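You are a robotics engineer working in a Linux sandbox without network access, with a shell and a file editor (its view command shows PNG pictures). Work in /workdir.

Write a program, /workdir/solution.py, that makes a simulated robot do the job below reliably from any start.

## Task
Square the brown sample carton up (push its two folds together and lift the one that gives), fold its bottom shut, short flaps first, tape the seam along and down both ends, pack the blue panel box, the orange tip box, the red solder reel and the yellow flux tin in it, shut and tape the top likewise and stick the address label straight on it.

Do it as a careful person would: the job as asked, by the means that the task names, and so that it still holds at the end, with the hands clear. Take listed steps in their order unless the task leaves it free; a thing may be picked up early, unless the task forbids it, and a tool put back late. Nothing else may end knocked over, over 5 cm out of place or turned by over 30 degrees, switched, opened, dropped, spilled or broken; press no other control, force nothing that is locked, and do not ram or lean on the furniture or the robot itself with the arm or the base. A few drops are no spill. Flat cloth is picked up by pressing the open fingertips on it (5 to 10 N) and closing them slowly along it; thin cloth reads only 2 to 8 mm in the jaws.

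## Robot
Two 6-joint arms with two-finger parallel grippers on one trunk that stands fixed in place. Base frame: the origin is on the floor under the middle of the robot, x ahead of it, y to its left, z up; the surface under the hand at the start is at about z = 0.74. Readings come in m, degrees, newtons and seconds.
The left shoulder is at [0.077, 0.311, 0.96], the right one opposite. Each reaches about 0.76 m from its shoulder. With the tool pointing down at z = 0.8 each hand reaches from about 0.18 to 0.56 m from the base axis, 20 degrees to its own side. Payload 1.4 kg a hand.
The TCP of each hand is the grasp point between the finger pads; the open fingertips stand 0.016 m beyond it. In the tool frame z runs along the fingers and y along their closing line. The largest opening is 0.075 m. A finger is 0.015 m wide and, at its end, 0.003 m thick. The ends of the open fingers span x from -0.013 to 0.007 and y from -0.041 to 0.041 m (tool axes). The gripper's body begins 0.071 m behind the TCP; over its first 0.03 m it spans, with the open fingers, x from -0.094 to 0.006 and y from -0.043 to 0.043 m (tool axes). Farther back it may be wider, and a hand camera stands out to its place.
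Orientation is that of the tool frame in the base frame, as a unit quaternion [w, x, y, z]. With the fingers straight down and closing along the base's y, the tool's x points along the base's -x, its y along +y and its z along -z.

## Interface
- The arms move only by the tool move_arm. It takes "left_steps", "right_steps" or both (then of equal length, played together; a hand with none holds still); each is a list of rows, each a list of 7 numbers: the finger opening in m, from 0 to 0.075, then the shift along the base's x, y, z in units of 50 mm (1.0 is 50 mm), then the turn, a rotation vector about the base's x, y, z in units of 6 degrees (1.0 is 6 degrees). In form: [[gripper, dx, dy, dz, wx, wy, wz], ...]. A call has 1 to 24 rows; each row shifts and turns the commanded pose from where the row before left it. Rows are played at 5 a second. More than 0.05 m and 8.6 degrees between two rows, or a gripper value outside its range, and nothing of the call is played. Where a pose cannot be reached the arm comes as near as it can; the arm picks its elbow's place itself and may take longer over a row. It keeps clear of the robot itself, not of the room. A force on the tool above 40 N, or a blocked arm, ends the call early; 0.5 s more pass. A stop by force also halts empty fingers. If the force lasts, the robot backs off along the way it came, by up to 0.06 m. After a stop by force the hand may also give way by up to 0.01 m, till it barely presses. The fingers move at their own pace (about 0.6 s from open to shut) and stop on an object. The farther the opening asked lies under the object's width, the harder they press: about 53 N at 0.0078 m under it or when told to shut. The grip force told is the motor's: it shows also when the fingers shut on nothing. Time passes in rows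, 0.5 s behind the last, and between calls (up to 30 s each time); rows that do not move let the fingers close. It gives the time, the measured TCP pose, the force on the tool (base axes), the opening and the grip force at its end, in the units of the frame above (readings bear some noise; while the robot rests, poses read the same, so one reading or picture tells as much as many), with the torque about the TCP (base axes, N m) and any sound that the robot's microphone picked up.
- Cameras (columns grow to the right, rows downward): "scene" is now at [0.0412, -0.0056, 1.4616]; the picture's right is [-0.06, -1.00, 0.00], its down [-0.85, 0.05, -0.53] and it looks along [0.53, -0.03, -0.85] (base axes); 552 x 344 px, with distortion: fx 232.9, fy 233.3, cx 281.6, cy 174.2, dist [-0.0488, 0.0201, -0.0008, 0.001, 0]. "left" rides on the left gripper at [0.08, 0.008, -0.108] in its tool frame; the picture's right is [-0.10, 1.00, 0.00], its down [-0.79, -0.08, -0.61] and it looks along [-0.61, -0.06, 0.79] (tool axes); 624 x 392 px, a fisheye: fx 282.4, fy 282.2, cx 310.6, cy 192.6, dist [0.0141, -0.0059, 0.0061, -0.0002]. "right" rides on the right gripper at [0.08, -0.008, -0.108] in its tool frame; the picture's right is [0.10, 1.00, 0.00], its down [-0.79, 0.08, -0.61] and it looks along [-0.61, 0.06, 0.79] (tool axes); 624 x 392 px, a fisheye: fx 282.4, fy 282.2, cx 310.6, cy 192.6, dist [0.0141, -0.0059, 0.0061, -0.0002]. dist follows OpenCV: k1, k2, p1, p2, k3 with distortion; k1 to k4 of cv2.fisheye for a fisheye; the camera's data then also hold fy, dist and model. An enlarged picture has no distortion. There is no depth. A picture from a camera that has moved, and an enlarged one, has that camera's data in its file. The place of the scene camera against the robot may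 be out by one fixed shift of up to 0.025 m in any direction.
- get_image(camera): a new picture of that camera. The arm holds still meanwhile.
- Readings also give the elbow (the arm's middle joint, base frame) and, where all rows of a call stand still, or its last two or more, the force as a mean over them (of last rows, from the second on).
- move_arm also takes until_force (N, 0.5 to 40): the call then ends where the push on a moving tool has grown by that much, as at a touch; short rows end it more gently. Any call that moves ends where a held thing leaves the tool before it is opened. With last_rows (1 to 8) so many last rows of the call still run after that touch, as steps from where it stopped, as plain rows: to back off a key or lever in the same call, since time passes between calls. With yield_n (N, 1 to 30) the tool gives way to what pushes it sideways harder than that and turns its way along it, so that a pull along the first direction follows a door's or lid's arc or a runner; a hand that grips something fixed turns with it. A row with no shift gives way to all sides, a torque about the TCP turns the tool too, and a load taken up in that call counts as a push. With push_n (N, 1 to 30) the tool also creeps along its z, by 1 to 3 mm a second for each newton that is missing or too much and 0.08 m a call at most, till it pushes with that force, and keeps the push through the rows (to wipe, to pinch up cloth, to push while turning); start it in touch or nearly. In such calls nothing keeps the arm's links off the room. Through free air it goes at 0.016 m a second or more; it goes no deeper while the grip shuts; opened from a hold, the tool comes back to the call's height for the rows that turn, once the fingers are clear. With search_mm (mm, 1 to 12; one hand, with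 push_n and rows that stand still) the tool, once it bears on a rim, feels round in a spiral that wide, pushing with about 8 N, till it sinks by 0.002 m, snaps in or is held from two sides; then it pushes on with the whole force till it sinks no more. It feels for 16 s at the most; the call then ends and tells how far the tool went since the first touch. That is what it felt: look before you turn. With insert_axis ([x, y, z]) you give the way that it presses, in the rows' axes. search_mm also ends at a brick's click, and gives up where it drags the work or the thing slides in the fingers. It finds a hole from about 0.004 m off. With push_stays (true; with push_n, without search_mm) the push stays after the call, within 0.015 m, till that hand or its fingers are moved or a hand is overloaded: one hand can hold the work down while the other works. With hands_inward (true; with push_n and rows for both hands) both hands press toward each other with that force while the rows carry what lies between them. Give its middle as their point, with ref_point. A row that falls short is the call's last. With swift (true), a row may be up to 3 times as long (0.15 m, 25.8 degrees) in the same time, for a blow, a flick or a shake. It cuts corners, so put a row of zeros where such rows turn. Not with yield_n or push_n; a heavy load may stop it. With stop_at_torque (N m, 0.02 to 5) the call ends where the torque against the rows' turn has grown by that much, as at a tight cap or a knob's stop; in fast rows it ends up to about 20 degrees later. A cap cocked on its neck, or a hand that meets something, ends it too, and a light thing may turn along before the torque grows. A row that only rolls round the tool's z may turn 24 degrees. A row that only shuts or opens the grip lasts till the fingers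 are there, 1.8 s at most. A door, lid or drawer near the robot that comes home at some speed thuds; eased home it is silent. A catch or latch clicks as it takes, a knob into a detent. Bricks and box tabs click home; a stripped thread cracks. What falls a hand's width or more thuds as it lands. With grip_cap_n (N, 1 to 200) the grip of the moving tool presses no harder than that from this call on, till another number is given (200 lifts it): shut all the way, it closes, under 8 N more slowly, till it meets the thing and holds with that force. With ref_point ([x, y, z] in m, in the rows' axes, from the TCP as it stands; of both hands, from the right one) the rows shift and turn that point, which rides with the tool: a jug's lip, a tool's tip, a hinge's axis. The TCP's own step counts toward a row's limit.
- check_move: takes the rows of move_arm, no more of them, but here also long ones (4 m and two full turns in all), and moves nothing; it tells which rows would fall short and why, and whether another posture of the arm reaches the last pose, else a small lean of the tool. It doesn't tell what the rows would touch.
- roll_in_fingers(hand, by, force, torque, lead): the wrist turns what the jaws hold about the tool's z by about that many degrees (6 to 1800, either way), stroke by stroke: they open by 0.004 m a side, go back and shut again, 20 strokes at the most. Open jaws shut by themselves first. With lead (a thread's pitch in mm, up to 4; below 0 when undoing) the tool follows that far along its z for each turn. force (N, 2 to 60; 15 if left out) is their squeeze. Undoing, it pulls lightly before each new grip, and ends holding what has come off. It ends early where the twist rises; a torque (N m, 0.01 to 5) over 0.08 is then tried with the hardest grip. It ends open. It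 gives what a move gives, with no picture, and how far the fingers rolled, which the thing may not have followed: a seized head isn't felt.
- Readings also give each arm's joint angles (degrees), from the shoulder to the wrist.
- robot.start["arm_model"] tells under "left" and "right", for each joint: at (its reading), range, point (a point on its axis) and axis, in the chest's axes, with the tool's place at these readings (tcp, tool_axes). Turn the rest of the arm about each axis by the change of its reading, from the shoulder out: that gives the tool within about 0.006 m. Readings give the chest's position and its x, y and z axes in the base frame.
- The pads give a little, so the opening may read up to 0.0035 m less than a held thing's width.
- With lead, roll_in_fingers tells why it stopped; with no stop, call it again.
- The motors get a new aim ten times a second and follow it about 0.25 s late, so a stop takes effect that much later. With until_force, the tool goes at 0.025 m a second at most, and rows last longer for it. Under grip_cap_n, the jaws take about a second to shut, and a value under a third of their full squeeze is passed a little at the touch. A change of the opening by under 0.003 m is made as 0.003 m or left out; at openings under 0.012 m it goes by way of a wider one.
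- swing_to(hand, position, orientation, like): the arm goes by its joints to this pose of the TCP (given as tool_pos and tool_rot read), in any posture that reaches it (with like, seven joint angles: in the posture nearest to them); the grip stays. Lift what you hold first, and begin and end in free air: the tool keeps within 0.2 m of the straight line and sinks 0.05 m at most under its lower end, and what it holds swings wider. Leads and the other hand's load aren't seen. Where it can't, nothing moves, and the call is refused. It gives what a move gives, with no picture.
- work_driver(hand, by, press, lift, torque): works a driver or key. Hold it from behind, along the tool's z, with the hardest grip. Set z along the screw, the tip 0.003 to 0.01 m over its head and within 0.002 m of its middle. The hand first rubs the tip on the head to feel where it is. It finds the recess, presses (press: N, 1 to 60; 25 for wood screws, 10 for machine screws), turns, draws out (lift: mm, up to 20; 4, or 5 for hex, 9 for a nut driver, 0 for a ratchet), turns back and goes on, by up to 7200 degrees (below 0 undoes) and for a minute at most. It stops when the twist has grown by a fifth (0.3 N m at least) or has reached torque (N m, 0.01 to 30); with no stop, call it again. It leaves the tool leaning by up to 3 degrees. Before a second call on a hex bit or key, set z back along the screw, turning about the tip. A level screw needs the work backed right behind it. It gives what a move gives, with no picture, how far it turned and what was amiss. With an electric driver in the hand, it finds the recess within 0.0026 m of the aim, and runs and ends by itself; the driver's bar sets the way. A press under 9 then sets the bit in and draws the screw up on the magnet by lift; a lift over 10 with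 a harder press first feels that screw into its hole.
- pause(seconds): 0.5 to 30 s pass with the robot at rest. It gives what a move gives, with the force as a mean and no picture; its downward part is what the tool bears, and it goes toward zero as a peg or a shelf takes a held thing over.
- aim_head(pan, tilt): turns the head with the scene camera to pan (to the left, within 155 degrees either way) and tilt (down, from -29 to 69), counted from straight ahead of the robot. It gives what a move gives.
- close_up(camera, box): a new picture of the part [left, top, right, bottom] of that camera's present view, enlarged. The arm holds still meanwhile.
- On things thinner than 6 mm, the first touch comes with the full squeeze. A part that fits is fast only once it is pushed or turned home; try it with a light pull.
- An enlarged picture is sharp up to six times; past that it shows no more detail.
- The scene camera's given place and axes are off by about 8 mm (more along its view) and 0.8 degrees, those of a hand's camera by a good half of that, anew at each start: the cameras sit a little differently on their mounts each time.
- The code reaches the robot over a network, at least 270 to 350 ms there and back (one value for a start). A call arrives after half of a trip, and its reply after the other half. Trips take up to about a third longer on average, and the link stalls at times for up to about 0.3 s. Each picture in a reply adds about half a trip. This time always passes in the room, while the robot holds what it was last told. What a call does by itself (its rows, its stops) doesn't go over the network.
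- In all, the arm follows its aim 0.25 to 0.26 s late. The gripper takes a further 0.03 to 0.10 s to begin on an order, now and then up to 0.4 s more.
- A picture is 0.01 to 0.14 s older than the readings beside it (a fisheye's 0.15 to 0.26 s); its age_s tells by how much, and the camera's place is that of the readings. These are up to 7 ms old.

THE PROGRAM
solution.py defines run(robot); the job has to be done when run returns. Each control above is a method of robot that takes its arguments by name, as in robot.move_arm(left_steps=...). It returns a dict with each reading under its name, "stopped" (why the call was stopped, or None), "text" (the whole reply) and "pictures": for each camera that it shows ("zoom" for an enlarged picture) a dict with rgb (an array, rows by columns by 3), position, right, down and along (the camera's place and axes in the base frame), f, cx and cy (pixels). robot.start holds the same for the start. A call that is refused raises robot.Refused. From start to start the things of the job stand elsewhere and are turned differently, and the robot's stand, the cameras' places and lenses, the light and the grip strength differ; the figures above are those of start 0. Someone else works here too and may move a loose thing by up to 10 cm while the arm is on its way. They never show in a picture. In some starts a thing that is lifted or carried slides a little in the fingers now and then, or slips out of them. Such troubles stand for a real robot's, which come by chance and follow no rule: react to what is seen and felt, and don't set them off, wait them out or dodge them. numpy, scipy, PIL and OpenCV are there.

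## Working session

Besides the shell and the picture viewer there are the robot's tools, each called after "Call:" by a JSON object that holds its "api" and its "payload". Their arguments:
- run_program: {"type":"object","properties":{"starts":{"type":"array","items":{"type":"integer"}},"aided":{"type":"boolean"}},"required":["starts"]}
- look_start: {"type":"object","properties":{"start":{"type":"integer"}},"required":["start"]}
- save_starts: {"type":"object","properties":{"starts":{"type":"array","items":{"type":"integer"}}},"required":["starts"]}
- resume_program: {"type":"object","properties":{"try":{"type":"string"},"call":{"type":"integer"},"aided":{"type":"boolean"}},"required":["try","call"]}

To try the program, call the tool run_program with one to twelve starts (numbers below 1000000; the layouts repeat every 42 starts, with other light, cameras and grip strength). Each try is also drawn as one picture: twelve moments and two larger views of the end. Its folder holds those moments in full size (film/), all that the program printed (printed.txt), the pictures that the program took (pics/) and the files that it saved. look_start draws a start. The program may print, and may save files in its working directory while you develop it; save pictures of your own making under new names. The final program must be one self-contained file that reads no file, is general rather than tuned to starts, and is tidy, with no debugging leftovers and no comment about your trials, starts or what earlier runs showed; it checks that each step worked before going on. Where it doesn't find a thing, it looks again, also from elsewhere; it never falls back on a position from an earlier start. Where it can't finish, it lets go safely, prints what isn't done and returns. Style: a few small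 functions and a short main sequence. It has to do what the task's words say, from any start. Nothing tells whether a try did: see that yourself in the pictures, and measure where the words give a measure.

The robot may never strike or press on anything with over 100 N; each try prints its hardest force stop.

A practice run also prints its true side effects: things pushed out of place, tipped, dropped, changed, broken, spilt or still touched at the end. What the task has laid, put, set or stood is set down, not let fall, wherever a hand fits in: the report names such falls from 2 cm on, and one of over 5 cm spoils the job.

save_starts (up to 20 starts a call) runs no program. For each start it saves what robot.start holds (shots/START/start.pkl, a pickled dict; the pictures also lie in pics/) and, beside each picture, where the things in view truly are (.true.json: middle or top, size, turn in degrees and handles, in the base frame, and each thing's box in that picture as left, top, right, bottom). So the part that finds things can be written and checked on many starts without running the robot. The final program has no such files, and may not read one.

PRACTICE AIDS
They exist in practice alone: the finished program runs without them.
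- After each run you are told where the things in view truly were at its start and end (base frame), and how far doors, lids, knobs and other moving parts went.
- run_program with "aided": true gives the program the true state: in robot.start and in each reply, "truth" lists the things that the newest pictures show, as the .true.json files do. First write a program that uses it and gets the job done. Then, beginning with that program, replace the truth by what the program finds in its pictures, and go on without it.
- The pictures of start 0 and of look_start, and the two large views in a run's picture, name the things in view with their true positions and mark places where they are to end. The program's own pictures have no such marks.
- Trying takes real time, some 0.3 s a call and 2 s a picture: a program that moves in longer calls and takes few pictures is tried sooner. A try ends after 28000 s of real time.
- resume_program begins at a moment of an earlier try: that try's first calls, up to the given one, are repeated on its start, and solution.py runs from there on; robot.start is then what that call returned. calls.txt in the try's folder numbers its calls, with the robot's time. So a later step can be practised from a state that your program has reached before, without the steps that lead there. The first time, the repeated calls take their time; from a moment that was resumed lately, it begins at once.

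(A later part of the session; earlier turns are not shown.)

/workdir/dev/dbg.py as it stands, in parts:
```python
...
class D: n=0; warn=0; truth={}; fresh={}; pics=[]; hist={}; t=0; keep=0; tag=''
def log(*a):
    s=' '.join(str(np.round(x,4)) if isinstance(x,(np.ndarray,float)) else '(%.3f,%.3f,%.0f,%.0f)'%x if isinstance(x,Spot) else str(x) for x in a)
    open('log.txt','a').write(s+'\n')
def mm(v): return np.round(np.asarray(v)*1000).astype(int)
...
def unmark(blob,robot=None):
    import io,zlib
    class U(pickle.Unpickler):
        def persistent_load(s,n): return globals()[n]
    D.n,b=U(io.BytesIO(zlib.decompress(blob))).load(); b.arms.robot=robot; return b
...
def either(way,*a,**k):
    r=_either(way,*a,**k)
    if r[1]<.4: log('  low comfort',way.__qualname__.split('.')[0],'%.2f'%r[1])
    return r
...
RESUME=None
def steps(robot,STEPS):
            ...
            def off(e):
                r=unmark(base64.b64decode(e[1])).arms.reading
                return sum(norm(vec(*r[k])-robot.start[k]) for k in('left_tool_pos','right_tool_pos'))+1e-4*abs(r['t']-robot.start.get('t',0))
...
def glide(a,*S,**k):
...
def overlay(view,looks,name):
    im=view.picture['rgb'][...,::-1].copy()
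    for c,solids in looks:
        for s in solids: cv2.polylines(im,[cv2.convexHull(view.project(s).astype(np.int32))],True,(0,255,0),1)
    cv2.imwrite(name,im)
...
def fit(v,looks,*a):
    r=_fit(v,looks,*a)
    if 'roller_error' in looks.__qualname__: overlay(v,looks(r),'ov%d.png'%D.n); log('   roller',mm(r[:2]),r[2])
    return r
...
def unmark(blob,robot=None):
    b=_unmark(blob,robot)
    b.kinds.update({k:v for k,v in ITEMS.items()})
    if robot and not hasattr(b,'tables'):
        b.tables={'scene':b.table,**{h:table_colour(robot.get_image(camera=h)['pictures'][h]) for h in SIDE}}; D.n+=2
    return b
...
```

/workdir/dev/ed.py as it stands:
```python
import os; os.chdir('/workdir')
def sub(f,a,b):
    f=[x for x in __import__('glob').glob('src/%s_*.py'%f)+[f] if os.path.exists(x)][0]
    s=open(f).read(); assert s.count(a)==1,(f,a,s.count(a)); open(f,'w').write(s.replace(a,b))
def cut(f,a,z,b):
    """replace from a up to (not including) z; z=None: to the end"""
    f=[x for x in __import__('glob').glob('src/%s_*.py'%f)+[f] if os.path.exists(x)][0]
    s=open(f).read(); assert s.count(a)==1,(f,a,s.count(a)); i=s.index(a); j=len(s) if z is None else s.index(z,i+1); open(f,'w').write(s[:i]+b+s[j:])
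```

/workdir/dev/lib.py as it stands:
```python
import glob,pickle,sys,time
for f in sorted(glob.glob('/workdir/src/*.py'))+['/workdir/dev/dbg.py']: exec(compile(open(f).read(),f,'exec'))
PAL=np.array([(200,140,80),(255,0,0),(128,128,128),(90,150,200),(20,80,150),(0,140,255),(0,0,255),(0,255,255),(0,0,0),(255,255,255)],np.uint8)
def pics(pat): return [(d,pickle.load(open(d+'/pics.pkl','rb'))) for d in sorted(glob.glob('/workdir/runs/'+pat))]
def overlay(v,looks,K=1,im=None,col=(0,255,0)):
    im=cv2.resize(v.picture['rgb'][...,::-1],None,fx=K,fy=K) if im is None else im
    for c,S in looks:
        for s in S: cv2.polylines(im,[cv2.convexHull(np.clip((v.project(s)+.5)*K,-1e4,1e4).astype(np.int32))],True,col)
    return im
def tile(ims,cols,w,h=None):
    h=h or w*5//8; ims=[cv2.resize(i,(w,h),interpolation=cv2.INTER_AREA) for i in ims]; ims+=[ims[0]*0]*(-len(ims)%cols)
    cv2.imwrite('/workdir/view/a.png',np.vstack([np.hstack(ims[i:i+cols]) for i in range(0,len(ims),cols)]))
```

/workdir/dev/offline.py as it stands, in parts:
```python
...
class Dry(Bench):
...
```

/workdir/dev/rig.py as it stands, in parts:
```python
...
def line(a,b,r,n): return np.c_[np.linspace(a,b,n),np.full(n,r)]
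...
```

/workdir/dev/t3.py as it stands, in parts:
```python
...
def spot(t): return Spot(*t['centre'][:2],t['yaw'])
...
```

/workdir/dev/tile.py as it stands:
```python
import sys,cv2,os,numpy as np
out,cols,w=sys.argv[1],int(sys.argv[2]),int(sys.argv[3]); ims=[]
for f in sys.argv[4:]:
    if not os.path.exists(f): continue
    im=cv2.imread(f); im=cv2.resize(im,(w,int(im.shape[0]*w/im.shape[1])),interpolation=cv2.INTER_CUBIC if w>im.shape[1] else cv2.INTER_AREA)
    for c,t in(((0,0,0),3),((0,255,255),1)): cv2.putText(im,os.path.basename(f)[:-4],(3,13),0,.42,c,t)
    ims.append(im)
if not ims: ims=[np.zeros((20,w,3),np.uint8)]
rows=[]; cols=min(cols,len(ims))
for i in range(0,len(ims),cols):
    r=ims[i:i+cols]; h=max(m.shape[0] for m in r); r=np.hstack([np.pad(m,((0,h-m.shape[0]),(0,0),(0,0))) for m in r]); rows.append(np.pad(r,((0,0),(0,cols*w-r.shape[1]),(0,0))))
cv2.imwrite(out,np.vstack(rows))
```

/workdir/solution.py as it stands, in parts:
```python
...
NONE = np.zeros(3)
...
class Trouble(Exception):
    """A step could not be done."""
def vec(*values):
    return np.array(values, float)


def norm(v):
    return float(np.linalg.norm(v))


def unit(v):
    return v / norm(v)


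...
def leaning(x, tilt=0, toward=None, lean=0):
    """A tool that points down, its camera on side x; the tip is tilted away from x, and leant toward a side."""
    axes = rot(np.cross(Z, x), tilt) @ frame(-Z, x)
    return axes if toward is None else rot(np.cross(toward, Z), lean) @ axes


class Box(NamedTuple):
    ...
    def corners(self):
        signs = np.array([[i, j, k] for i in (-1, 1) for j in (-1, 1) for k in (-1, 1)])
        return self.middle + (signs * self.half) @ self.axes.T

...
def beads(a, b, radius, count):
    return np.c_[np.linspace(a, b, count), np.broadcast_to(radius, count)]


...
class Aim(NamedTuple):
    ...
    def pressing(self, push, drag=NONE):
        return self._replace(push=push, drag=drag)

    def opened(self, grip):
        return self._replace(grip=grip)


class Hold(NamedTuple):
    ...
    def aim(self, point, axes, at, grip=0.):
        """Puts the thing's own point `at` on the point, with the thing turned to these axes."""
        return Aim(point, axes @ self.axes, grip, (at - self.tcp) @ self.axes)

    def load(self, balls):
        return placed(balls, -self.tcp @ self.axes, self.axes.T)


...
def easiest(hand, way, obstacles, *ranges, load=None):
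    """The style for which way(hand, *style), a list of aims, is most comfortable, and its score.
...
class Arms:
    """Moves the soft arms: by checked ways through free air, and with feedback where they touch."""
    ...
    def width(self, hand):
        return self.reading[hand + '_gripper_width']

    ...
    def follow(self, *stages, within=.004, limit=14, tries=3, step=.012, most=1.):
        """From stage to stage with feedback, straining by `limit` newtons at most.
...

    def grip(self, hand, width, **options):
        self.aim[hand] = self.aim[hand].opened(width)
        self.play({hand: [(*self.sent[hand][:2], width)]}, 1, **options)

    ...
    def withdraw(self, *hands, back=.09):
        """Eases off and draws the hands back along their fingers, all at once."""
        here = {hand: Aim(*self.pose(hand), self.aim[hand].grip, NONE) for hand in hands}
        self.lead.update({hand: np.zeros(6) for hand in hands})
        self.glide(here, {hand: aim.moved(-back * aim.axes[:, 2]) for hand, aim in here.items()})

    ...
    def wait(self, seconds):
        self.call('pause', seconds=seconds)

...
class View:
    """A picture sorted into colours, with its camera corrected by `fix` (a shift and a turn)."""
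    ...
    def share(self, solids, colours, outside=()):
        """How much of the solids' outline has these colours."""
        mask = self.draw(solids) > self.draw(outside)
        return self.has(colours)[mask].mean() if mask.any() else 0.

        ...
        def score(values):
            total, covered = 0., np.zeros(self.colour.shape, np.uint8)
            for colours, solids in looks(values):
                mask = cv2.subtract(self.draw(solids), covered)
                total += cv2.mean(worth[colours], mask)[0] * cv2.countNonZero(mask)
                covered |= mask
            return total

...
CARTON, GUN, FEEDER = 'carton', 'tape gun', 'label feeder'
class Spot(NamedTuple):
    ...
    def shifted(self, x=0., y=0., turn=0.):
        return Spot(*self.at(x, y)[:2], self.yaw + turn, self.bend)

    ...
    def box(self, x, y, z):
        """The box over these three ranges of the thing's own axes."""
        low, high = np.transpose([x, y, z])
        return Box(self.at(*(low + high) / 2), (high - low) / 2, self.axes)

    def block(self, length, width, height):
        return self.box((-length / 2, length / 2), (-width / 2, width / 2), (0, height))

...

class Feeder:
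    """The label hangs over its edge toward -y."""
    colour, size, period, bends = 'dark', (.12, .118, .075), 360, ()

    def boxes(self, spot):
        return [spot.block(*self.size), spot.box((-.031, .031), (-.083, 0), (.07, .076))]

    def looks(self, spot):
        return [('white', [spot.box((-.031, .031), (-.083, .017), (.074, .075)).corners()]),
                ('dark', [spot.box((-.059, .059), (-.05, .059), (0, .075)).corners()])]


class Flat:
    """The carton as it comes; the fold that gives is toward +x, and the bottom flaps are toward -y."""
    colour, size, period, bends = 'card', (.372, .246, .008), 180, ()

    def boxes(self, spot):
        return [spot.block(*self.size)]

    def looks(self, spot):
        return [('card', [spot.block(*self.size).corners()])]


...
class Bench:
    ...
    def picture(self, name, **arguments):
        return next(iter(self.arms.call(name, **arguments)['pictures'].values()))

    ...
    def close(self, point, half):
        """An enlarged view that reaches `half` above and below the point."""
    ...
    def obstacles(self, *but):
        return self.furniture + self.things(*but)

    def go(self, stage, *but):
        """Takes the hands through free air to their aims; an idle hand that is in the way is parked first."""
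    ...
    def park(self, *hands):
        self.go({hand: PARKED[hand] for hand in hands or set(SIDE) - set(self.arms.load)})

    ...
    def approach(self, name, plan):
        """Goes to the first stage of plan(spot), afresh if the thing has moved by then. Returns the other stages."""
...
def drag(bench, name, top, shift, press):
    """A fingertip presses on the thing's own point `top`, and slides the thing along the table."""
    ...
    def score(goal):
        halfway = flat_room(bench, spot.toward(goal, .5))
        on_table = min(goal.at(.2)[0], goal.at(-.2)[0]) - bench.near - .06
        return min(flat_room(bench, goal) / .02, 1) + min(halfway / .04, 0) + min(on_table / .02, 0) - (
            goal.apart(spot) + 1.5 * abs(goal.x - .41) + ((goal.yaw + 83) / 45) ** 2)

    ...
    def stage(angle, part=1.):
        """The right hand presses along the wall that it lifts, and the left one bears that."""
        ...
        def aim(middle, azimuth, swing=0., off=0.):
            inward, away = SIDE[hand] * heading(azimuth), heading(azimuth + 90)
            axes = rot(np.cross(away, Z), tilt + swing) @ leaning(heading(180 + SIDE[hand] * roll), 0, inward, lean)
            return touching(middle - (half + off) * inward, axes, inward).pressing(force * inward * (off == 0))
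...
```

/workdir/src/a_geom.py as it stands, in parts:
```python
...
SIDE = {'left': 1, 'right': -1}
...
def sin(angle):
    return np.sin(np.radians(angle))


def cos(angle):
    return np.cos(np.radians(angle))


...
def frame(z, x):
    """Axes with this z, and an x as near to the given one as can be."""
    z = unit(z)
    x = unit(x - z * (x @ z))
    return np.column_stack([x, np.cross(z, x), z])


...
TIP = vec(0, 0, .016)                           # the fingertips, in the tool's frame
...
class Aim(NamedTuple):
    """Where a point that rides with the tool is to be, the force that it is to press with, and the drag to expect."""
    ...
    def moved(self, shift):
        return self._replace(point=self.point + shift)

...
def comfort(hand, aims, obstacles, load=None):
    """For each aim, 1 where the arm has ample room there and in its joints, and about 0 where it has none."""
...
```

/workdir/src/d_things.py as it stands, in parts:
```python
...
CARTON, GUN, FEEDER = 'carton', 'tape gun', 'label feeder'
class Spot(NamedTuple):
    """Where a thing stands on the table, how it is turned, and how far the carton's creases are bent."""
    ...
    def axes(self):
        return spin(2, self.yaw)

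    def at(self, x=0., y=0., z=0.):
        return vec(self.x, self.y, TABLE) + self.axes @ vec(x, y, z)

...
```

```bash
cd /workdir && for r in 097 098 099 100; do dev/lg $r survey 30 | sed "s/('label feeder'.*//; s/\[('address label', //"; done
```

```text
runs/097_start1
== survey call 32 t=48
exp 0 left 0 45
0.7873
#37 t=62.3 at L [415 334 816] e [1 1 1] F [-3 -1 2] w 0.03 R [249 -400 990] e [-1 0 0] F [0 0 0] 
 [0.448, 0.335, 0.815], -90.0, 0, [0.062, 0.1, 0.0]), 
#41 t=66.5 shut L [422 335 827] e [8 1 12] F [-5 0 4] R [249 -400 990] e [-1 0 0] F [0 0 0] 
 [0.461, 0.334, 0.826], -92.0, 0, [0.062, 0.1, 0.0]), 
#43 t=68.8 pull0 L [408 336 830] e [14 2 10] F [5 -1 -1] R [249 -400 990] e [-1 0 0] F [0 0 -1] 
 [0.448, 0.333, 0.827], -91.0, 4, [0.062, 0.1, 0.0]), 
#45 t=71.9 pull1 L [355 334 833] e [1 1 -2] F [2 0 -2] R [249 -400 990] e [-1 0 0] F [0 1 0] 
 [0.395, 0.332, 0.827], -91.0, 7, [0.062, 0.1, 0.0]), 
#47 t=75.9 pull2 L [323 332 892] e [-1 0 -3] F [1 0 0] R [249 -400 990] e [-1 0 0] F [0 0 -1] 
 [0.351, 0.332, 0.861], -91.0, 51, [0.062, 0.1, 0.0]), 
#51 t=86.0 show L [418 1 930] e [-2 1 0] F [0 0 1] R [249 -400 990] e [-1 0 0] F [-1 -1 0] 
 [0.446, 0.0, 0.891], 90.0, 128, [0.062, 0.1, 0.0])]
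#53 t=90.8 show L [419 0 928] e [-1 0 -2] F [1 -1 -1] R [249 -400 990] e [-1 0 0] F [0 1 0] 
 [0.427, -0.04, 0.915], 20.0, 158, [0.062, 0.1, 0.0])]
== lab call 53 t=91
real 83 sim 91 calls 53
runs/097_start2
== survey call 33 t=46
exp 1 left -90 45
 low comfort exp -1.86
-1.8632
#41 t=63.2 at L [397 285 827] e [-5 -13 12] F [1 1 0] w 0.0302 R [250 -400 988] e [0 0 -2] F [1 -1 0] 
 [0.444, 0.285, 0.815], -96.0, 0, [0.062, 0.1, 0.0]), 
#45 t=66.8 shut L [398 285 828] e [-5 -14 13] F [0 0 -1] R [250 -400 988] e [0 0 -2] F [0 0 -1] 
 [0.444, 0.285, 0.815], -96.0, 0, [0.062, 0.1, 0.0]), 
#47 t=68.9 pull0 L [379 286 833] e [-4 -14 13] F [1 0 0] R [250 -400 988] e [0 0 -2] F [0 0 0] 
 [0.444, 0.285, 0.815], -96.0, 0, [0.062, 0.1, 0.0]), 
#49 t=71.5 pull1 L [341 291 846] e [-1 -12 11] F [2 2 -2] R [250 -400 988] e [0 0 -2] F [0 -1 0] 
 [0.444, 0.285, 0.815], -96.0, 0, [0.062, 0.1, 0.0]), 
#51 t=75.1 pull2 L [312 296 904] e [-1 -9 9] F [1 0 0] R [250 -400 988] e [0 0 -2] F [0 0 0] 
 [0.444, 0.285, 0.815], -96.0, 0, [0.062, 0.1, 0.0]), 
#55 t=86.1 show L [419 2 930] e [-1 2 0] F [-1 3 0] R [250 -400 989] e [0 0 -1] F [0 0 0] 
 [0.444, 0.285, 0.815], -96.0, 0, [0.062, 0.1, 0.0])]
#57 t=90.8 show L [419 -1 928] e [-1 -1 -2] F [2 -2 -3] R [250 -400 989] e [0 0 -1] F [0 0 1] 
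 [0.444, 0.285, 0.815], -96.0, 0, [0.062, 0.1, 0.0])]
== lab call 57 t=91
real 71 sim 91 calls 57
runs/097_start4
== survey call 32 t=44
exp 3 left 0 70
1.0
#38 t=58.3 at L [415 283 813] e [0 0 -2] F [-2 0 0] w 0.0301 R [250 -400 990] e [0 0 0] F [0 -1 0] 
 [0.448, 0.285, 0.815], -90.0, 0, [0.062, 0.1, 0.0]), 
#42 t=62.0 shut L [412 282 814] e [-3 -1 -1] F [-3 0 0] R [250 -400 990] e [0 0 0] F [0 0 0] 
 [0.448, 0.285, 0.815], -90.0, 0, [0.062, 0.1, 0.0]), 
#44 t=64.1 pull0 L [398 285 820] e [3 1 0] F [1 0 0] R [250 -400 990] e [0 0 0] F [0 0 0] 
 [0.448, 0.285, 0.815], -90.0, 0, [0.062, 0.1, 0.0]), 
#46 t=67.0 pull1 L [358 285 837] e [2 1 2] F [2 0 -1] R [250 -400 990] e [0 0 0] F [-1 -1 0] 
 [0.448, 0.285, 0.815], -90.0, 0, [0.062, 0.1, 0.0]), 
#48 t=71.0 pull2 L [325 285 894] e [0 1 -1] F [-1 0 -2] R [250 -399 991] e [0 1 1] F [0 0 0] 
 [0.448, 0.285, 0.815], -90.0, 0, [0.062, 0.1, 0.0]), 
#51 t=74.7 show L [422 -1 931] e [2 -1 1] F [0 1 -2] R [250 -400 991] e [0 0 1] F [0 0 0] 
 [0.448, 0.285, 0.815], -90.0, 0, [0.062, 0.1, 0.0])]
#53 t=79.2 show L [420 -1 928] e [0 -1 -2] F [0 -1 2] R [250 -399 991] e [0 1 1] F [0 -1 0] 
 [0.448, 0.285, 0.815], -90.0, 0, [0.062, 0.1, 0.0])]
== lab call 53 t=79
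real 69 sim 79 calls 53
runs/097_start5
== survey call 32 t=45
exp 2 right 90 5
1.0
#41 t=66.6 at L [251 399 989] e [1 -1 -1] F [1 0 1] R [452 293 860] e [14 -4 45] F [-4 -16 10] w 0.0292
 [0.485, 0.32, 0.815], -95.0, 0, [0.062, 0.1, 0.0]), 
#45 t=70.3 shut L [251 399 989] e [1 -1 -1] F [1 -1 1] R [451 296 845] e [13 -1 30] F [-3 -8 6] 
 [0.485, 0.32, 0.815], -95.0, 0, [0.062, 0.1, 0.0]), 
#47 t=72.5 pull0 L [251 399 989] e [1 -1 -1] F [0 0 0] R [440 295 845] e [22 -2 25] F [4 0 2] 
 [0.485, 0.32, 0.815], -95.0, 0, [0.062, 0.1, 0.0]), 
#49 t=75.3 pull1 L [251 399 989] e [1 -1 -1] F [1 0 0] R [370 298 802] e [-8 0 -33] F [1 2 -2] 
 [0.485, 0.32, 0.815], -95.0, 0, [0.062, 0.1, 0.0]), 
#51 t=79.1 pull2 L [251 399 989] e [1 -1 -1] F [0 0 -1] R [344 299 864] e [-4 0 -31] F [2 4 -4] 
 [0.485, 0.32, 0.815], -95.0, 0, [0.062, 0.1, 0.0]), 
#54 t=85.2 show L [251 399 989] e [1 -1 -1] F [0 0 0] R [420 2 927] e [0 2 -3] F [3 4 0] 
 [0.485, 0.32, 0.815], -95.0, 0, [0.062, 0.1, 0.0])]
#57 t=92.7 show L [251 399 989] e [1 -1 -1] F [0 1 0] R [421 -1 930] e [1 -1 0] F [2 1 -2] 
 [0.485, 0.32, 0.815], -95.0, 0, [0.062, 0.1, 0.0])]
== lab call 57 t=93
real 77 sim 93 calls 57
runs/098*
runs/099*
runs/100*sed: can't read runs/098*/log.txt: No such file or directory
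sed: can't read runs/099*/log.txt: No such file or directory
sed: can't read runs/100*/log.txt: No such file or directory
```

```bash
cd /workdir && R=runs/097_start1; python3 dev/tile.py view/t.png 4 350 $R/l37* $R/l41* $R/l43* $R/l45* $R/l47* $R/l51* $R/l53* $R/h38.png runs/097_start4/l38* runs/097_start4/l42* runs/097_start4/h39.png $R/h48.png
```

```text
(no output)
```

View /workdir/view/t.png

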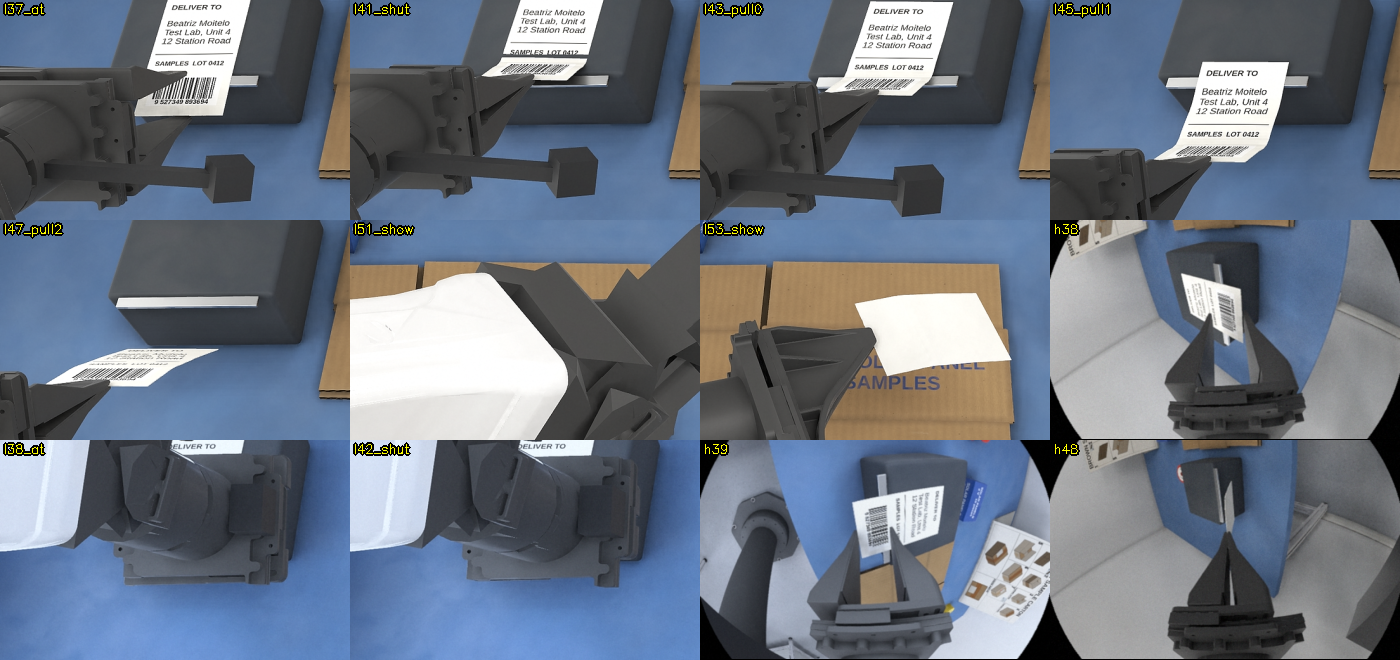

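```bash
cd /workdir && cat > /tmp/l.py <<'E'
exec(open('/workdir/dev/offline.py').read())
def pinch(f,al,be,side,w=.03):
    d=f.axes[:,1]; wv=f.axes[:,0]; u=cos(al)*d-sin(al)*Z
    z=cos(be)*u+sin(be)*wv; n=cos(al)*Z+sin(al)*d
    return Aim(f.at(0,-.066,.075),frame(z,side*np.cross(n,z)),w,TIP)
for n in (0,6,7,8,9,10,12,14,15,16,18,19):
    b=Dry(n); f=b.spots[FEEDER]; p=f.at(0,-.073,.075); o='%2d (%.2f,%.2f) %4.0f '%(n,p[0],p[1],f.yaw+90)
    for al in(45,55,65,80):
        o+='  a%d:'%al
        for be in(-60,-45,-30,-15,0,15,30,45,60):
            c=max(comfort(hand,[pinch(f,al,be,s),pinch(f,al,be,s).moved(-.025*f.axes[:,1])],b.furniture).min() for s in(1,-1) for hand in SIDE)
            o+=str(int(np.clip(c,0,.99)*10)) if c>0 else '.'
    o+='  shift '
    for dx in (.02,.04,.06,.08,.1,.12,.14,.16,.18):
        g=Spot(f.x+dx,f.y,f.yaw); c=max(comfort('left',[pinch(g,45,be,s),pinch(g,45,be,s).moved(-.025*f.axes[:,1])],b.furniture).min() for s in(1,-1) for be in(0,30,-30))
        o+=str(int(np.clip(c,0,.99)*10)) if c>0 else '.'
    print(o)
E
python3 /tmp/l.py; cat src/g_carry.py | sed -n '/^def work_spot/,/^def pinched/p;/^def bring/,$p'
```

```text
 0 (0.28,0.31)  -13   a45:.....043.  a55:0...46980  a65:253599991  a80:899999992  shift 599999999
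 6 (0.27,0.38)  -32   a45:.....11..  a55:....285..  a65:....7991.  a80:...29996.  shift 223999999
 7 (0.31,0.23)    0   a45:66.....66  a55:996772599  a65:999998999  a80:999999999  shift 599999999
 8 (0.20,0.34)    2   a45:.........  a55:.........  a65:.........  a80:.........  shift ...148999
 9 (0.31,0.28)    0   a45:66.....66  a55:996535699  a65:999999999  a80:999999999  shift 599999999
10 (0.36,0.28)    0   a45:999825999  a55:999999999  a65:999999999  a80:999999999  shift 999999999
12 (0.20,0.24)   10   a45:.........  a55:.........  a65:.........  a80:.........  shift ....39999
14 (0.33,0.18)   11   a45:799742..0  a55:999999436  a65:999999979  a80:999999999  shift 999999999
15 (0.19,0.36)   -2   a45:.........  a55:.........  a65:.........  a80:.........  shift ..3346999
16 (0.24,0.33)   -2   a45:.........  a55:.......16  a65:.......38  a80:334444689  shift .34999999
18 (0.31,0.25)   -8   a45:30....478  a55:946335999  a65:999999999  a80:999999999  shift 999999999
19 (0.26,0.34)   -8   a45:.........  a55:.........  a65:....13...  a80:488996...  shift ..1489999
def work_spot(bench, yaw):
    """A place that suits both arms, and where the carton has room to turn."""
    def score(spot):
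        return min(bench.room(spot.at(z=.02)[None], CARTON), .19) - .25 * norm(spot.at() - vec(.39, -.02, TABLE))
    return max((Spot(x, y, yaw) for x in np.arange(max(.3, bench.near + .105), .52, .01)
                for y in np.arange(-.12, .12, .01)), key=score)


def pinched(bench, path, half, force):
def bring(bench, yaw):
    """Slides and turns the standing carton to the work spot, at this yaw."""
    for _ in range(7):
        goal = work_spot(bench, yaw)
        if bench.spots[CARTON].apart(goal) < .018:
            return

        def stroke(spot):
            sense = np.sign(goal.yaw - spot.yaw)
            azimuth = wrap(spot.yaw + 88 + 8 * sense, 90) - 88 - 8 * sense
            turn = np.clip(goal.yaw - spot.yaw, -138 - azimuth, -36 - azimuth)
            return azimuth, goal._replace(yaw=spot.yaw + turn, bend=spot.bend)

        def plan(spot):
            azimuth, end = stroke(spot)
            places = [spot.toward(end, part) for part in np.linspace(0, 1, 7)]
            path = [(place.at(z=bench.kinds[CARTON].rim - .025 + .004 * (place is not places[0])),
                     azimuth + place.yaw - spot.yaw) for place in places]
            return pinched(bench, path, LENGTH / 2 if abs(sin(azimuth - spot.yaw)) < .5 else WIDTH / 2, 6)

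        carry(bench, plan)
        bench.spots[CARTON] = stroke(bench.spots[CARTON])[1]
        bench.find(CARTON)
    raise Trouble('the carton does not come to its place')
```

```bash
cd /workdir && sed -n '/^class Aim/,/^def spin/p' src/a_geom.py | head -70; cat src/c_see.py | sed -n '/^class View/,/def fingertip/p'; sed -n '/^class Standing/,$p' src/d_things.py
```

```text
class Aim(NamedTuple):
    """Where a point that rides with the tool is to be, the force that it is to press with, and the drag to expect."""
    point: np.ndarray
    axes: np.ndarray
    grip: float = 0.
    at: np.ndarray = TIP
    push: np.ndarray = NONE
    drag: np.ndarray = NONE

    @property
    def tcp(self):
        return self.point - self.axes @ self.at

    def moved(self, shift):
        return self._replace(point=self.point + shift)

    def pressing(self, push, drag=NONE):
        return self._replace(push=push, drag=drag)

    def opened(self, grip):
        return self._replace(grip=grip)


class Hold(NamedTuple):
    """The TCP and the tool's axes in the frame of a gripped thing."""
    tcp: np.ndarray
    axes: np.ndarray

    def aim(self, point, axes, at, grip=0.):
        """Puts the thing's own point `at` on the point, with the thing turned to these axes."""
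        return Aim(point, axes @ self.axes, grip, (at - self.tcp) @ self.axes)

    def load(self, balls):
        return placed(balls, -self.tcp @ self.axes, self.axes.T)


def touching(point, axes, toward):
    """Shut fingertips with that corner on the point which is foremost in this direction."""
    return Aim(point, axes, 0., TIP + vec(.007, .003, 0) * np.clip(3 * toward @ axes, -1, 1))


def outward(hand, point):
    """The level direction from the hand's shoulder to the point."""
    return unit((point - vec(.06, .3 * SIDE[hand], 0)) * vec(1, 1, 0))


def spin(axis, angles):
class View:
    """A picture sorted into colours, with its camera corrected by `fix` (a shift and a turn)."""

    def __init__(self, picture, table, fix=np.zeros(6)):
        self.picture = picture
        self.correct(fix)
        self.matrix = np.array([[picture['f'], 0, picture['cx']], [0, picture.get('fy', picture['f']), picture['cy']],
                                [0, 0, 1]])
        self.dist = vec(*picture.get('dist', np.zeros(5)))
        self.fisheye = picture.get('model') == 'fisheye'
        light = logs(picture) - table
        self.hue = light[..., (0, 2)] - light[..., 1:2]
        self.colour = np.argmin([((self.hue - centre) ** 2).sum(-1) for centre in HUES.values()], 0)
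        grey = self.colour == COLOURS.index('grey')
        self.colour[grey & (light[..., 1] < -.05)] = COLOURS.index('dark')
        self.colour[grey & (light[..., 1] > .3)] = COLOURS.index('white')

    def correct(self, fix):
        self.origin = self.picture['position'] + fix[:3]
        self.axes = cv2.Rodrigues(fix[3:])[0] @ np.column_stack([self.picture[k] for k in ('right', 'down', 'along')])

    def project(self, points):
        local = (points - self.origin) @ self.axes
        flat = local[..., :2] / np.maximum(local[..., 2:], .01)
        radius, k = np.linalg.norm(flat, axis=-1, keepdims=True) + 1e-9, self.dist
        if self.fisheye:
            flat = flat / radius * np.arctan(radius) * np.polyval([*k[::-1], 1], np.arctan(radius) ** 2)
        else:
            flat = flat * (1 + k[0] * radius ** 2 + k[1] * radius ** 4)
        return flat * np.diag(self.matrix)[:2] + self.matrix[:2, 2]

    def on_level(self, pixels, z):
        """Where the pixels' rays meet the height z."""
        undistort = cv2.fisheye.undistortPoints if self.fisheye else cv2.undistortPoints
        flat = undistort(np.reshape(pixels, (-1, 1, 2)).astype(float), self.matrix, self.dist)[:, 0]
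        rays = np.c_[flat, np.ones(len(flat))] @ self.axes.T
        return self.origin + rays * (z - self.origin[2]) / rays[:, 2:]

    def has(self, colours):
        return np.isin(self.colour, [COLOURS.index(name) for name in colours.split()])

    def draw(self, solids):
        """The mask of convex solids, each given by its corners."""
        mask = np.zeros(self.colour.shape, np.uint8)
        for corners in solids:
            pixels = np.clip(self.project(corners) * 16, -1e6, 1e6).astype(np.int32)
            cv2.fillConvexPoly(mask, cv2.convexHull(pixels), 1, shift=4)
        return mask

    def share(self, solids, colours, outside=()):
        """How much of the solids' outline has these colours."""
        mask = self.draw(solids) > self.draw(outside)
        return self.has(colours)[mask].mean() if mask.any() else 0.

    def misfit(self, looks, outside):
        """The bare table inside the outline and the thing's colours just around it, against its colours inside."""
        inside = self.draw([solid for _, solids in looks for solid in solids])
        around = cv2.dilate(inside, np.ones((int(inside.sum() ** .5 / 3) | 1,) * 2)) > inside | self.draw(outside)
        own = self.has(' '.join(colours for colours, _ in looks).replace('dark', ''))
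        return (self.has('table')[inside > 0].sum() + own[around].sum()) / (own[inside > 0].sum() + 1)

    def hue_at(self, points):
        return cv2.mean(self.hue, self.draw([Box(point, np.full(3, .003)).corners() for point in points]))[:2] * vec(1, 1)

    def blobs(self, colours, z, outside=()):
        """The patches of these colours as points at height z, the largest first."""
        mask = cv2.morphologyEx((self.has(colours) > self.draw(outside)).astype(np.uint8), cv2.MORPH_OPEN, np.ones((2, 2)))
        count, labels, stats, _ = cv2.connectedComponentsWithStats(mask)
        order = 1 + np.argsort(-stats[1:, cv2.CC_STAT_AREA])
        return [self.on_level(np.argwhere(labels == i)[:, ::-1], z) for i in order[:8] if stats[i, cv2.CC_STAT_AREA] > 8]

    def fit(self, looks, guesses, moves, outside=()):
        """The values for which looks(values), a list of (colours, solids), covers its colours best."""
        other = np.where(self.has('table'), -1, -.2)
        worth = {colours: np.where(self.has(colours) > self.draw(outside), 1, other).astype(np.float32)
                 for colours, _ in looks(guesses[0])}

        def score(values):
            total, covered = 0., np.zeros(self.colour.shape, np.uint8)
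            for colours, solids in looks(values):
                mask = cv2.subtract(self.draw(solids), covered)
                total += cv2.mean(worth[colours], mask)[0] * cv2.countNonZero(mask)
                covered |= mask
            return total

        def climb(values, sizes):
            best = score(values)
            for size in sizes:
                before = None
                while before != best:
                    before = best
                    for move in np.vstack([moves, -moves]) * size:
                        while (tried := score(values + move)) > best:
                            best, values = tried, values + move
            return values, best

        guesses = sorted((vec(*guess) for guess in guesses), key=score)[-4:]
        return climb(max((climb(guess, (4, 2)) for guess in guesses), key=lambda found: found[1])[0], (1, .5, .25))[0]

    def fingertip(self, tcp, axes, reach):
class Standing(NamedTuple):
    """The squared carton, x along its seam; bend is how far the pair of flaps being worked on is folded in."""
    rim: float              # the height of the upper creases
    pair: str
    colour, size, period, bends = 'card tape', (.3, .2, .24), 180, (-60, 0, 50, 95)

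    def boxes(self, spot):
        short, long = (spot.bend, 0) if self.pair == 'short' else (90, spot.bend)
        flaps = []
        for turn, half, across, angle in ((0, .112, .072, short), (180, .112, .072, short),
                                          (90, .0765, .11, long), (270, .0765, .11, long)):
            axes = spin(2, spot.yaw + turn) @ spin(1, -angle)
            flaps.append(Box(spot.shifted(turn=turn).at(half, 0, self.rim) + axes[:, 2] * FLAP / 2,
                             vec(.002, across, FLAP / 2), axes))
        return [spot.block(LENGTH, WIDTH, self.rim), *flaps]

    def looks(self, spot):
        return [(self.colour, [box.corners() for box in self.boxes(spot)])]


ITEMS = {'blue panel box': Item('blue sheen', (.08, .046, .038), 180),
         'orange tip box': Item('orange tape', (.1, .032, .024), 180),
         'red solder reel': Item('red pink', (.052, .052, .032), 0),
         'yellow flux tin': Item('yellow', (.048, .048, .03), 0)}
```

```bash
cd /workdir && python3 - <<'E'
exec(open('/workdir/dev/ed.py').read())
cut('d','class Feeder:','class Flat:','''class Feeder(NamedTuple):
    """The label hangs over its edge toward -y."""
    loaded: bool = True
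    colour, size, period, bends = 'dark', (.12, .118, .075), 360, ()

    def boxes(self, spot):
        return [spot.block(*self.size), spot.box((-.031, .031), (-.083, 0), (.07, .076))]

    def looks(self, spot):
        return [('white', [spot.box((-.031, .031), (-.083, .017), (.074, .075)).corners()])] * self.loaded + [
            ('dark', [spot.box((-.059, .059), (-.05, .059), (0, .075)).corners()])]


''')
sub('b','''    def grip(self, hand, width''','''    def feel(self, hand, aim):
        """Presses at the aim, and returns the shift along the push from there to where the hand comes to rest."""
        if not self.follow({hand: aim}, within=.003, limit=9, tries=1):
            raise Trouble('the %s arm was stopped' % hand)
        return unit(aim.push) * ((self.point(hand, aim.at) - aim.point) @ unit(aim.push))

    def grip(self, hand, width''')
E
cat > src/l_label.py <<'E'


# ---------------------------------------------------------------- the address label

DIP, IN_JAWS = 45, .011
LABEL_BALLS = beads(TIP + .025 * Z, TIP + .07 * Z, .03, 3)


def pinching(label, side, x, z, grip=0.):
    """Slanted fingers, one above the other, at this place over the label's middle line."""
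    ahead, across, _ = label.axes.T
    return Aim(label.at(x, 0, z), frame(cos(DIP) * ahead - sin(DIP) * Z, side * across), grip)


def at_label(bench, feeder):
    """The left hand's stages down to the feeder's edge, and their score."""
    label, top = feeder.shifted(0, -.033, 90), Feeder.size[2]

    def way(hand, side):
        return [pinching(label, side, x, top + z, grip) for x, z, grip in
                ((-.035, .05, .075), (-.016, -.01, .075), (-.032, .002, 0), (-.045, .02, 0), (-.05, .12, 0))]
    return either(way, bench.obstacles(FEEDER), (1, -1), hands=['left'])


def slide_feeder(bench, goal):
    for _ in range(5):
        shift = goal.at() - bench.spots[FEEDER].at()
        if norm(shift) < .015:
            return
        drag(bench, FEEDER, vec(0, .036 * bench.kinds[FEEDER].loaded, Feeder.size[2]), shift, 10)
    raise Trouble('the label feeder does not slide')


def take_label(bench):
    """Feels for the feeder's top and front with open fingers, then pinches the label's free end and peels it off."""
    arms, feeder = bench.arms, bench.spots[FEEDER]
    goals = [feeder._replace(x=feeder.x + out) for out in np.arange(0, .2, .02)]
    slide_feeder(bench, next((goal for goal in goals if at_label(bench, goal.shifted(0, -.01))[1] > .6), goals[-1]))
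    near, pinch, *off = (stage['left'] for stage in bench.approach(FEEDER, lambda spot: at_label(bench, spot)[0]))
    ahead = bench.spots[FEEDER].axes[:, 1]
    arms.follow({'left': near}, within=.003)
    error = arms.feel('left', near.moved(-.0165 * Z).pressing(-5 * Z))
    arms.follow({'left': near.moved(error - .008 * Z)}, within=.003)
    error += arms.feel('left', near.moved(error - .008 * Z + .026 * ahead).pressing(4 * ahead))
    arms.follow({'left': pinch.moved(error).opened(.075)}, within=.002, tries=4)
    arms.grip('left', 0)
    arms.wait(.5)
    arms.load['left'] = LABEL_BALLS
    arms.glide(*({'left': aim.moved(error)} for aim in off), step=.006)


def hanging(label, tip, droop):
    """The label's four stiff parts as they hang from the fingertips, each drooping a little more."""
    ahead, across, _ = label.axes.T
    parts = [.025 * (cos(DIP + i * droop) * ahead - sin(DIP + i * droop) * Z) for i in range(4)]
    ends = tip - IN_JAWS * unit(parts[0]) + np.cumsum([NONE, *parts], 0)
    return [np.vstack([ends[i:i + 2] + s * .031 * across for s in (1, -1)]) for i in range(4)]


def label_error(bench, label):
    """How the held label's place and yaw differ from what the arm is aimed at; None if there is no label."""
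    tip = bench.arms.aim['left'].point
    view = bench.close(tip + .03 * (label.axes[:, 0] - Z), .08)

    def looks(values):
        return [('white', hanging(label.shifted(turn=values[2]), tip + vec(*values[:2], 0), values[3]))]

    values = view.fit(looks, list(product((-.015, 0, .015), (-.015, 0, .015), [0], [2])), np.diag((.002, .002, 1, 1)))
    return (vec(*values[:2], 0), values[2]) if view.share(looks(values)[0][1], 'white') > .7 else None


def rubbing(bench, label, x, grip):
    point = label.at(x, 0, bench.kinds[CARTON].rim + .004)
    return Aim(point, leaning(label.axes[:, 0], 30), grip, TIP + .006 * X)


def stick_label(bench):
    """Lays the held label on a long flap, its far end first, and holds it down there while the fingers let go."""
    arms, top = bench.arms, bench.kinds[CARTON].rim + .004

    def way(hand, side, label=None):
        label = label or bench.spots[CARTON].shifted(0, -.036)
        return [pinching(label, side, x, top + z) for x, z in ((-.008, .095), (-.008, .066), (-.02, .045), (-.035, .012))]

    (side,), _ = easiest('left', way, bench.obstacles(CARTON), (int(np.sign(arms.aim['left'].axes[2, 1])),))
    bench.approach(CARTON, lambda spot: [{'left': way('left', side)[0]}])
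    label = bench.spots[CARTON].shifted(0, -.036)
    arms.follow({'left': way('left', side)[0]}, within=.002)
    shift, turn = label_error(bench, label)
    arms.follow(*({'left': aim.moved(-shift)} for aim in way('left', side, label.shifted(turn=-turn))), within=.003, step=.006)
    del arms.load['left']
    press = rubbing(bench, label, .022, .04)
    bench.go({'right': press.moved(.04 * Z + .02 * label.axes[:, 0])})
    arms.follow({'right': press.moved(.012 * Z)}, {'right': press.pressing(-6 * Z)})
    arms.grip('left', .016)
    arms.glide({'left': arms.aim['left'].moved(-.05 * label.axes[:, 0] + .02 * Z)}, step=.005)
    arms.withdraw('left', back=.06)
    arms.withdraw('right', back=.03)
E
cat > dev/x4.py <<'E'
def lab(b,tag,p=None):
    b.close(b.arms.point('left') if p is None else p,.085); cv2.imwrite('l%d.png'%D.n,b.detail.picture['rgb'][...,::-1]); t=D.fresh.get('address label',{}); a=b.arms; A=a.aim['left']
    log('#%d'%D.n,tag,'L',mm(a.point('left')),'e',mm(a.point('left')-A.point),np.round(a.reading['left_ft_force']).astype(int),'w',a.width('left'),'|',t.get('centre'),t.get('yaw'),t.get('tilt'),'F',D.fresh.get('label feeder',{}).get('centre'))
_fe=Arms.feel
def fe(a,h,aim): r=_fe(a,h,aim); log('  felt',mm(r)); lab(D.b,'felt'); return r
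Arms.feel=fe
_gr=Arms.grip
def gr(a,h,w,**k):
    if D.tag.startswith(('take','stick')): lab(D.b,'before grip')
    _gr(a,h,w,**k)
    if D.tag.startswith(('take','stick')): lab(D.b,'grip')
Arms.grip=gr
_le=label_error
def label_error(b,l):
    r=_le(b,l); log('  label error',r,'aim yaw',l.yaw); lab(b,'hover'); return r
_f2=View.fit
def f2(v,looks,*a):
    r=_f2(v,looks,*a)
    if 'label_error' in looks.__qualname__: overlay(v,looks(r),'ov%d.png'%D.n); log('   fit',r)
    return r
View.fit=f2
def stick(b):
    _g=Arms.glide
    def g(a,*S,**k):
        r=_g(a,*S,**k); lab(b,'glide',b.spots[CARTON].at(0,-.03,.12)); return r
    Arms.glide=g
    stick_label(b); Arms.glide=_g; b.park(); lab(b,'end',b.spots[CARTON].at(0,-.03,.1)); log(b.spots[CARTON])
def run(robot):
    steps(robot,[('tape2',0),('take',lambda b:(setattr(b,'kinds',{**b.kinds,FEEDER:Feeder()}),take_label(b),lab(b,'up'))),('stick',stick)])
E
python3 - <<'E'
exec(open('/workdir/dev/ed.py').read())
sub('/workdir/dev/dbg.py',"    class U(pickle.Unpickler):\n        def persistent_load(s,n): return globals()[n]","    class U(pickle.Unpickler):\n        def persistent_load(s,n): return globals()[n]")
E
dev/res "096_start1:tape2" dev/x4.py && python3 -c "
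exec(open('/workdir/solution.py').read())
import base64
b=unmark(base64.b64decode(RESUME[0][1])); b.kinds[FEEDER]=Feeder(); print(b.spots); print(at_label(b,b.spots[FEEDER])[1])"
```

```text
runs/096_start1 tape2 call 945
18:00:59
{'carton': Spot(x=np.float64(0.43456328824984347), y=np.float64(-0.01759975979632817), yaw=np.float64(-44.49999999999998), bend=np.float64(88.5)), 'label feeder': Spot(x=np.float64(0.4797592980528474), y=np.float64(0.33332927687949687), yaw=np.float64(-89.58333333333334), bend=np.float64(0.0)), 'tape gun': Spot(x=np.float64(0.5224999999999997), y=np.float64(-0.36749999999999977), yaw=np.float64(93.55313694602657), bend=np.float64(0.0))}
1.0
```

Call:
{"api": "resume_program", "payload": {"try": "096_start1", "call": 945, "aided": true}}

```text
start 1: the program ran to its end; ended at 1979 s after 40 calls; force stops 0; side effects: so label is still touched; picture: runs/098_start1/film.png
truly, at the start (base frame, m): blue panel box middle [0.692, 0.183, 0.759], turned -10.0 degrees; brown sample carton inside top [0.463, 0.144, 0.818], turned -92.0 degrees; orange tip box middle [0.599, -0.431, 0.752], turned -138.0 degrees; red solder reel middle [0.619, 0.311, 0.756], turned 157.0 degrees; yellow flux tin middle [0.443, -0.392, 0.755], turned 170.0 degrees; address label middle [0.448, 0.335, 0.815], turned -90.0 degrees; brown sample carton back bottom flap middle [0.414, -0.005, 0.751], turned to 0.0 degrees (shut 90.0, open 0.0); brown sample carton back wall middle [0.501, -0.007, 0.751], turned to 178.0 degrees (shut 90.0, open 0.0); brown sample carton front bottom flap middle [0.419, 0.145, 0.742], turned to 0.0 degrees (shut 90.0, open 0.0); brown sample carton left bottom flap middle [0.424, 0.18, 0.748], turned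 to 0.0 degrees (shut 90.0, open 0.0); label feeder middle [0.481, 0.335, 0.777], turned -90.0 degrees; brown sample carton back top flap middle [0.587, -0.01, 0.751], turned to 0.0 degrees (shut 90.0, open 0.0); red tape gun middle [0.519, -0.256, 0.769], turned 10.0 degrees; brown sample carton left wall middle [0.506, 0.178, 0.748], turned to 2.0 degrees (shut 90.0, open 0.0); brown sample carton front top flap middle [0.592, 0.14, 0.742], turned to 0.0 degrees (shut 90.0, open 0.0)
truly, at the end (base frame, m): brown sample carton middle [0.488, 0.038, 0.79], turned -45.0 degrees; address label middle [0.422, -0.054, 0.906], turned -136.0 degrees; brown sample carton back top flap middle [0.407, -0.044, 0.838], turned to 90.2 degrees (shut 90.0, open 0.0); brown sample carton left top flap middle [0.382, 0.035, 0.834], turned to 89.9 degrees (shut 90.0, open 0.0); brown sample carton front top flap middle [0.461, 0.011, 0.838], turned to 90.1 degrees (shut 90.0, open 0.0); brown sample carton right top flap middle [0.486, -0.069, 0.834], turned to 89.9 degrees (shut 90.0, open 0.0); brown sample carton back wall middle [0.38, -0.071, 0.79], turned to 90.4 degrees (shut 90.0, open 0.0); brown sample carton left wall middle [0.355, 0.062, 0.79], turned to 89.6 degrees (shut 90.0, open 0.0); brown sample carton right wall middle [0.513, -0.096, 0.79], turned to 89.6 degrees (shut 90.0, open 0.0); red tape gun middle [0.519, -0.363, 0.769], turned 93.0 degrees; label feeder middle [0.481, 0.335, 0.777], turned -90.0 degrees
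truly, parts that move: brown sample carton back bottom flap turns from 90 (shut) to 0 (open) degrees: 0 at the start, 0 to 0 on the way, 0 at the end; brown sample carton back wall turns from 90 (shut) to 0 (open) degrees: 178 at the start, 90.3 to 178 on the way, 90.4 at the end; brown sample carton front bottom flap turns from 90 (shut) to 0 (open) degrees: 0 at the start, 0 to 0 on the way, 0 at the end; brown sample carton left bottom flap turns from 90 (shut) to 0 (open) degrees: 0 at the start, 0 to 89.7 on the way, 89.7 at the end; brown sample carton back top flap turns from 90 (shut) to 0 (open) degrees: 0 at the start, 0 to 90.3 on the way, 90.2 at the end; brown sample carton left wall turns from 90 (shut) to 0 (open) degrees: 2 at the start, 2 to 89.6 on the way, 89.6 at the end; brown sample carton front top flap turns from 90 (shut) to 0 (open) degrees: 0 at the start, 0 to 90.3 on the way, 90.1 at the end; brown sample carton left top flap turns from 90 (shut) to 0 (open) degrees: 87.4 at the start, 87.4 to 90 on the way, 89.9 at the end
```

```bash
cd /workdir && dev/lg 098 - 70; ls runs/098*/ | tr '\n' ' '
```

```text
runs/098_start1
 no match label feeder m0.29
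 no match label feeder m7.07
 no match label feeder m0.00
 no match label feeder m0.00
 no match label feeder m0.00
#956 t=1934 find feeder (0.480,0.333,-90,0) m0.16 err -1,-2,0
 felt [0 0 -6]
#962 felt L [420 332 783] e [-11 -1 -6] [-4 0 8] w 0.0751 | [0.448, 0.335, 0.815] -90.0 0 F [0.481, 0.335, 0.777]
 felt [2 0 0]
#967 felt L [459 331 793] e [2 -2 2] [-4 -1 0] w 0.0751 | [0.448, 0.335, 0.815] -90.0 0 F [0.481, 0.335, 0.777]
#970 before grip L [416 333 810] e [-1 0 -1] [1 0 -1] w 0.0751 | [0.448, 0.335, 0.815] -90.0 0 F [0.481, 0.335, 0.777]
#972 grip L [424 334 824] e [7 1 13] [-5 -2 6] w 0.0004 | [0.459, 0.334, 0.826] -90.0 0 F [0.481, 0.335, 0.777]
#975 up L [399 334 927] e [0 1 -3] [-1 1 -1] w 0.0004 | [0.422, 0.334, 0.899] -91.0 51 F [0.481, 0.335, 0.777]
== take call 975 t=1967
#977 t=1971 find carton (0.438,-0.018,-44,88) m0.01 err 4,-1,0 tilt 90 btf=90 ftf=90 ltf=89 lw=89 rtf=89
#979 glide L [407 -39 943] e [1 -1 4] [-1 2 -1] w 0.0004 | [0.422, -0.055, 0.911] -136.0 52 F [0.481, 0.335, 0.777]
#981 glide L [408 -40 942] e [2 -2 3] [2 -3 0] w 0.0004 | [0.424, -0.056, 0.91] -136.0 52 F [0.481, 0.335, 0.777]
#983 glide L [406 -38 939] e [0 0 0] [2 -2 0] w 0.0004 | [0.422, -0.054, 0.906] -136.0 52 F [0.481, 0.335, 0.777]
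 fit [-0.011 -0.026 6.5 8.25 ]
 label error None aim yaw -44.5
#985 hover L [406 -38 939] e [0 0 0] [2 -2 0] w 0.0004 | [0.422, -0.054, 0.906] -136.0 52 F [0.481, 0.335, 0.777]
 stick_label(b); Arms.glide=_g; b.park(); lab(b,'end',b.spots[CARTON].at(0,-.03,.1)); log(b.spots[CARTON])
 shift, turn = label_error(bench, label)
 ^^^^^^^^^^^
TypeError: cannot unpack non-iterable NoneType object
real 60 sim 1977 calls 985
calls.txt film film.png l962.png l967.png l970.png l972.png l975.png l979.png l981.png l983.png l985.png log.txt ov984.png pics pics.pkl printed.txt solution.py state.pkl 
```

```bash
cd /workdir && R=runs/098_start1; python3 dev/tile.py view/t.png 3 420 $R/l{962,967,970,972,975}.png $R/ov984.png
```

```text
(no output)
```

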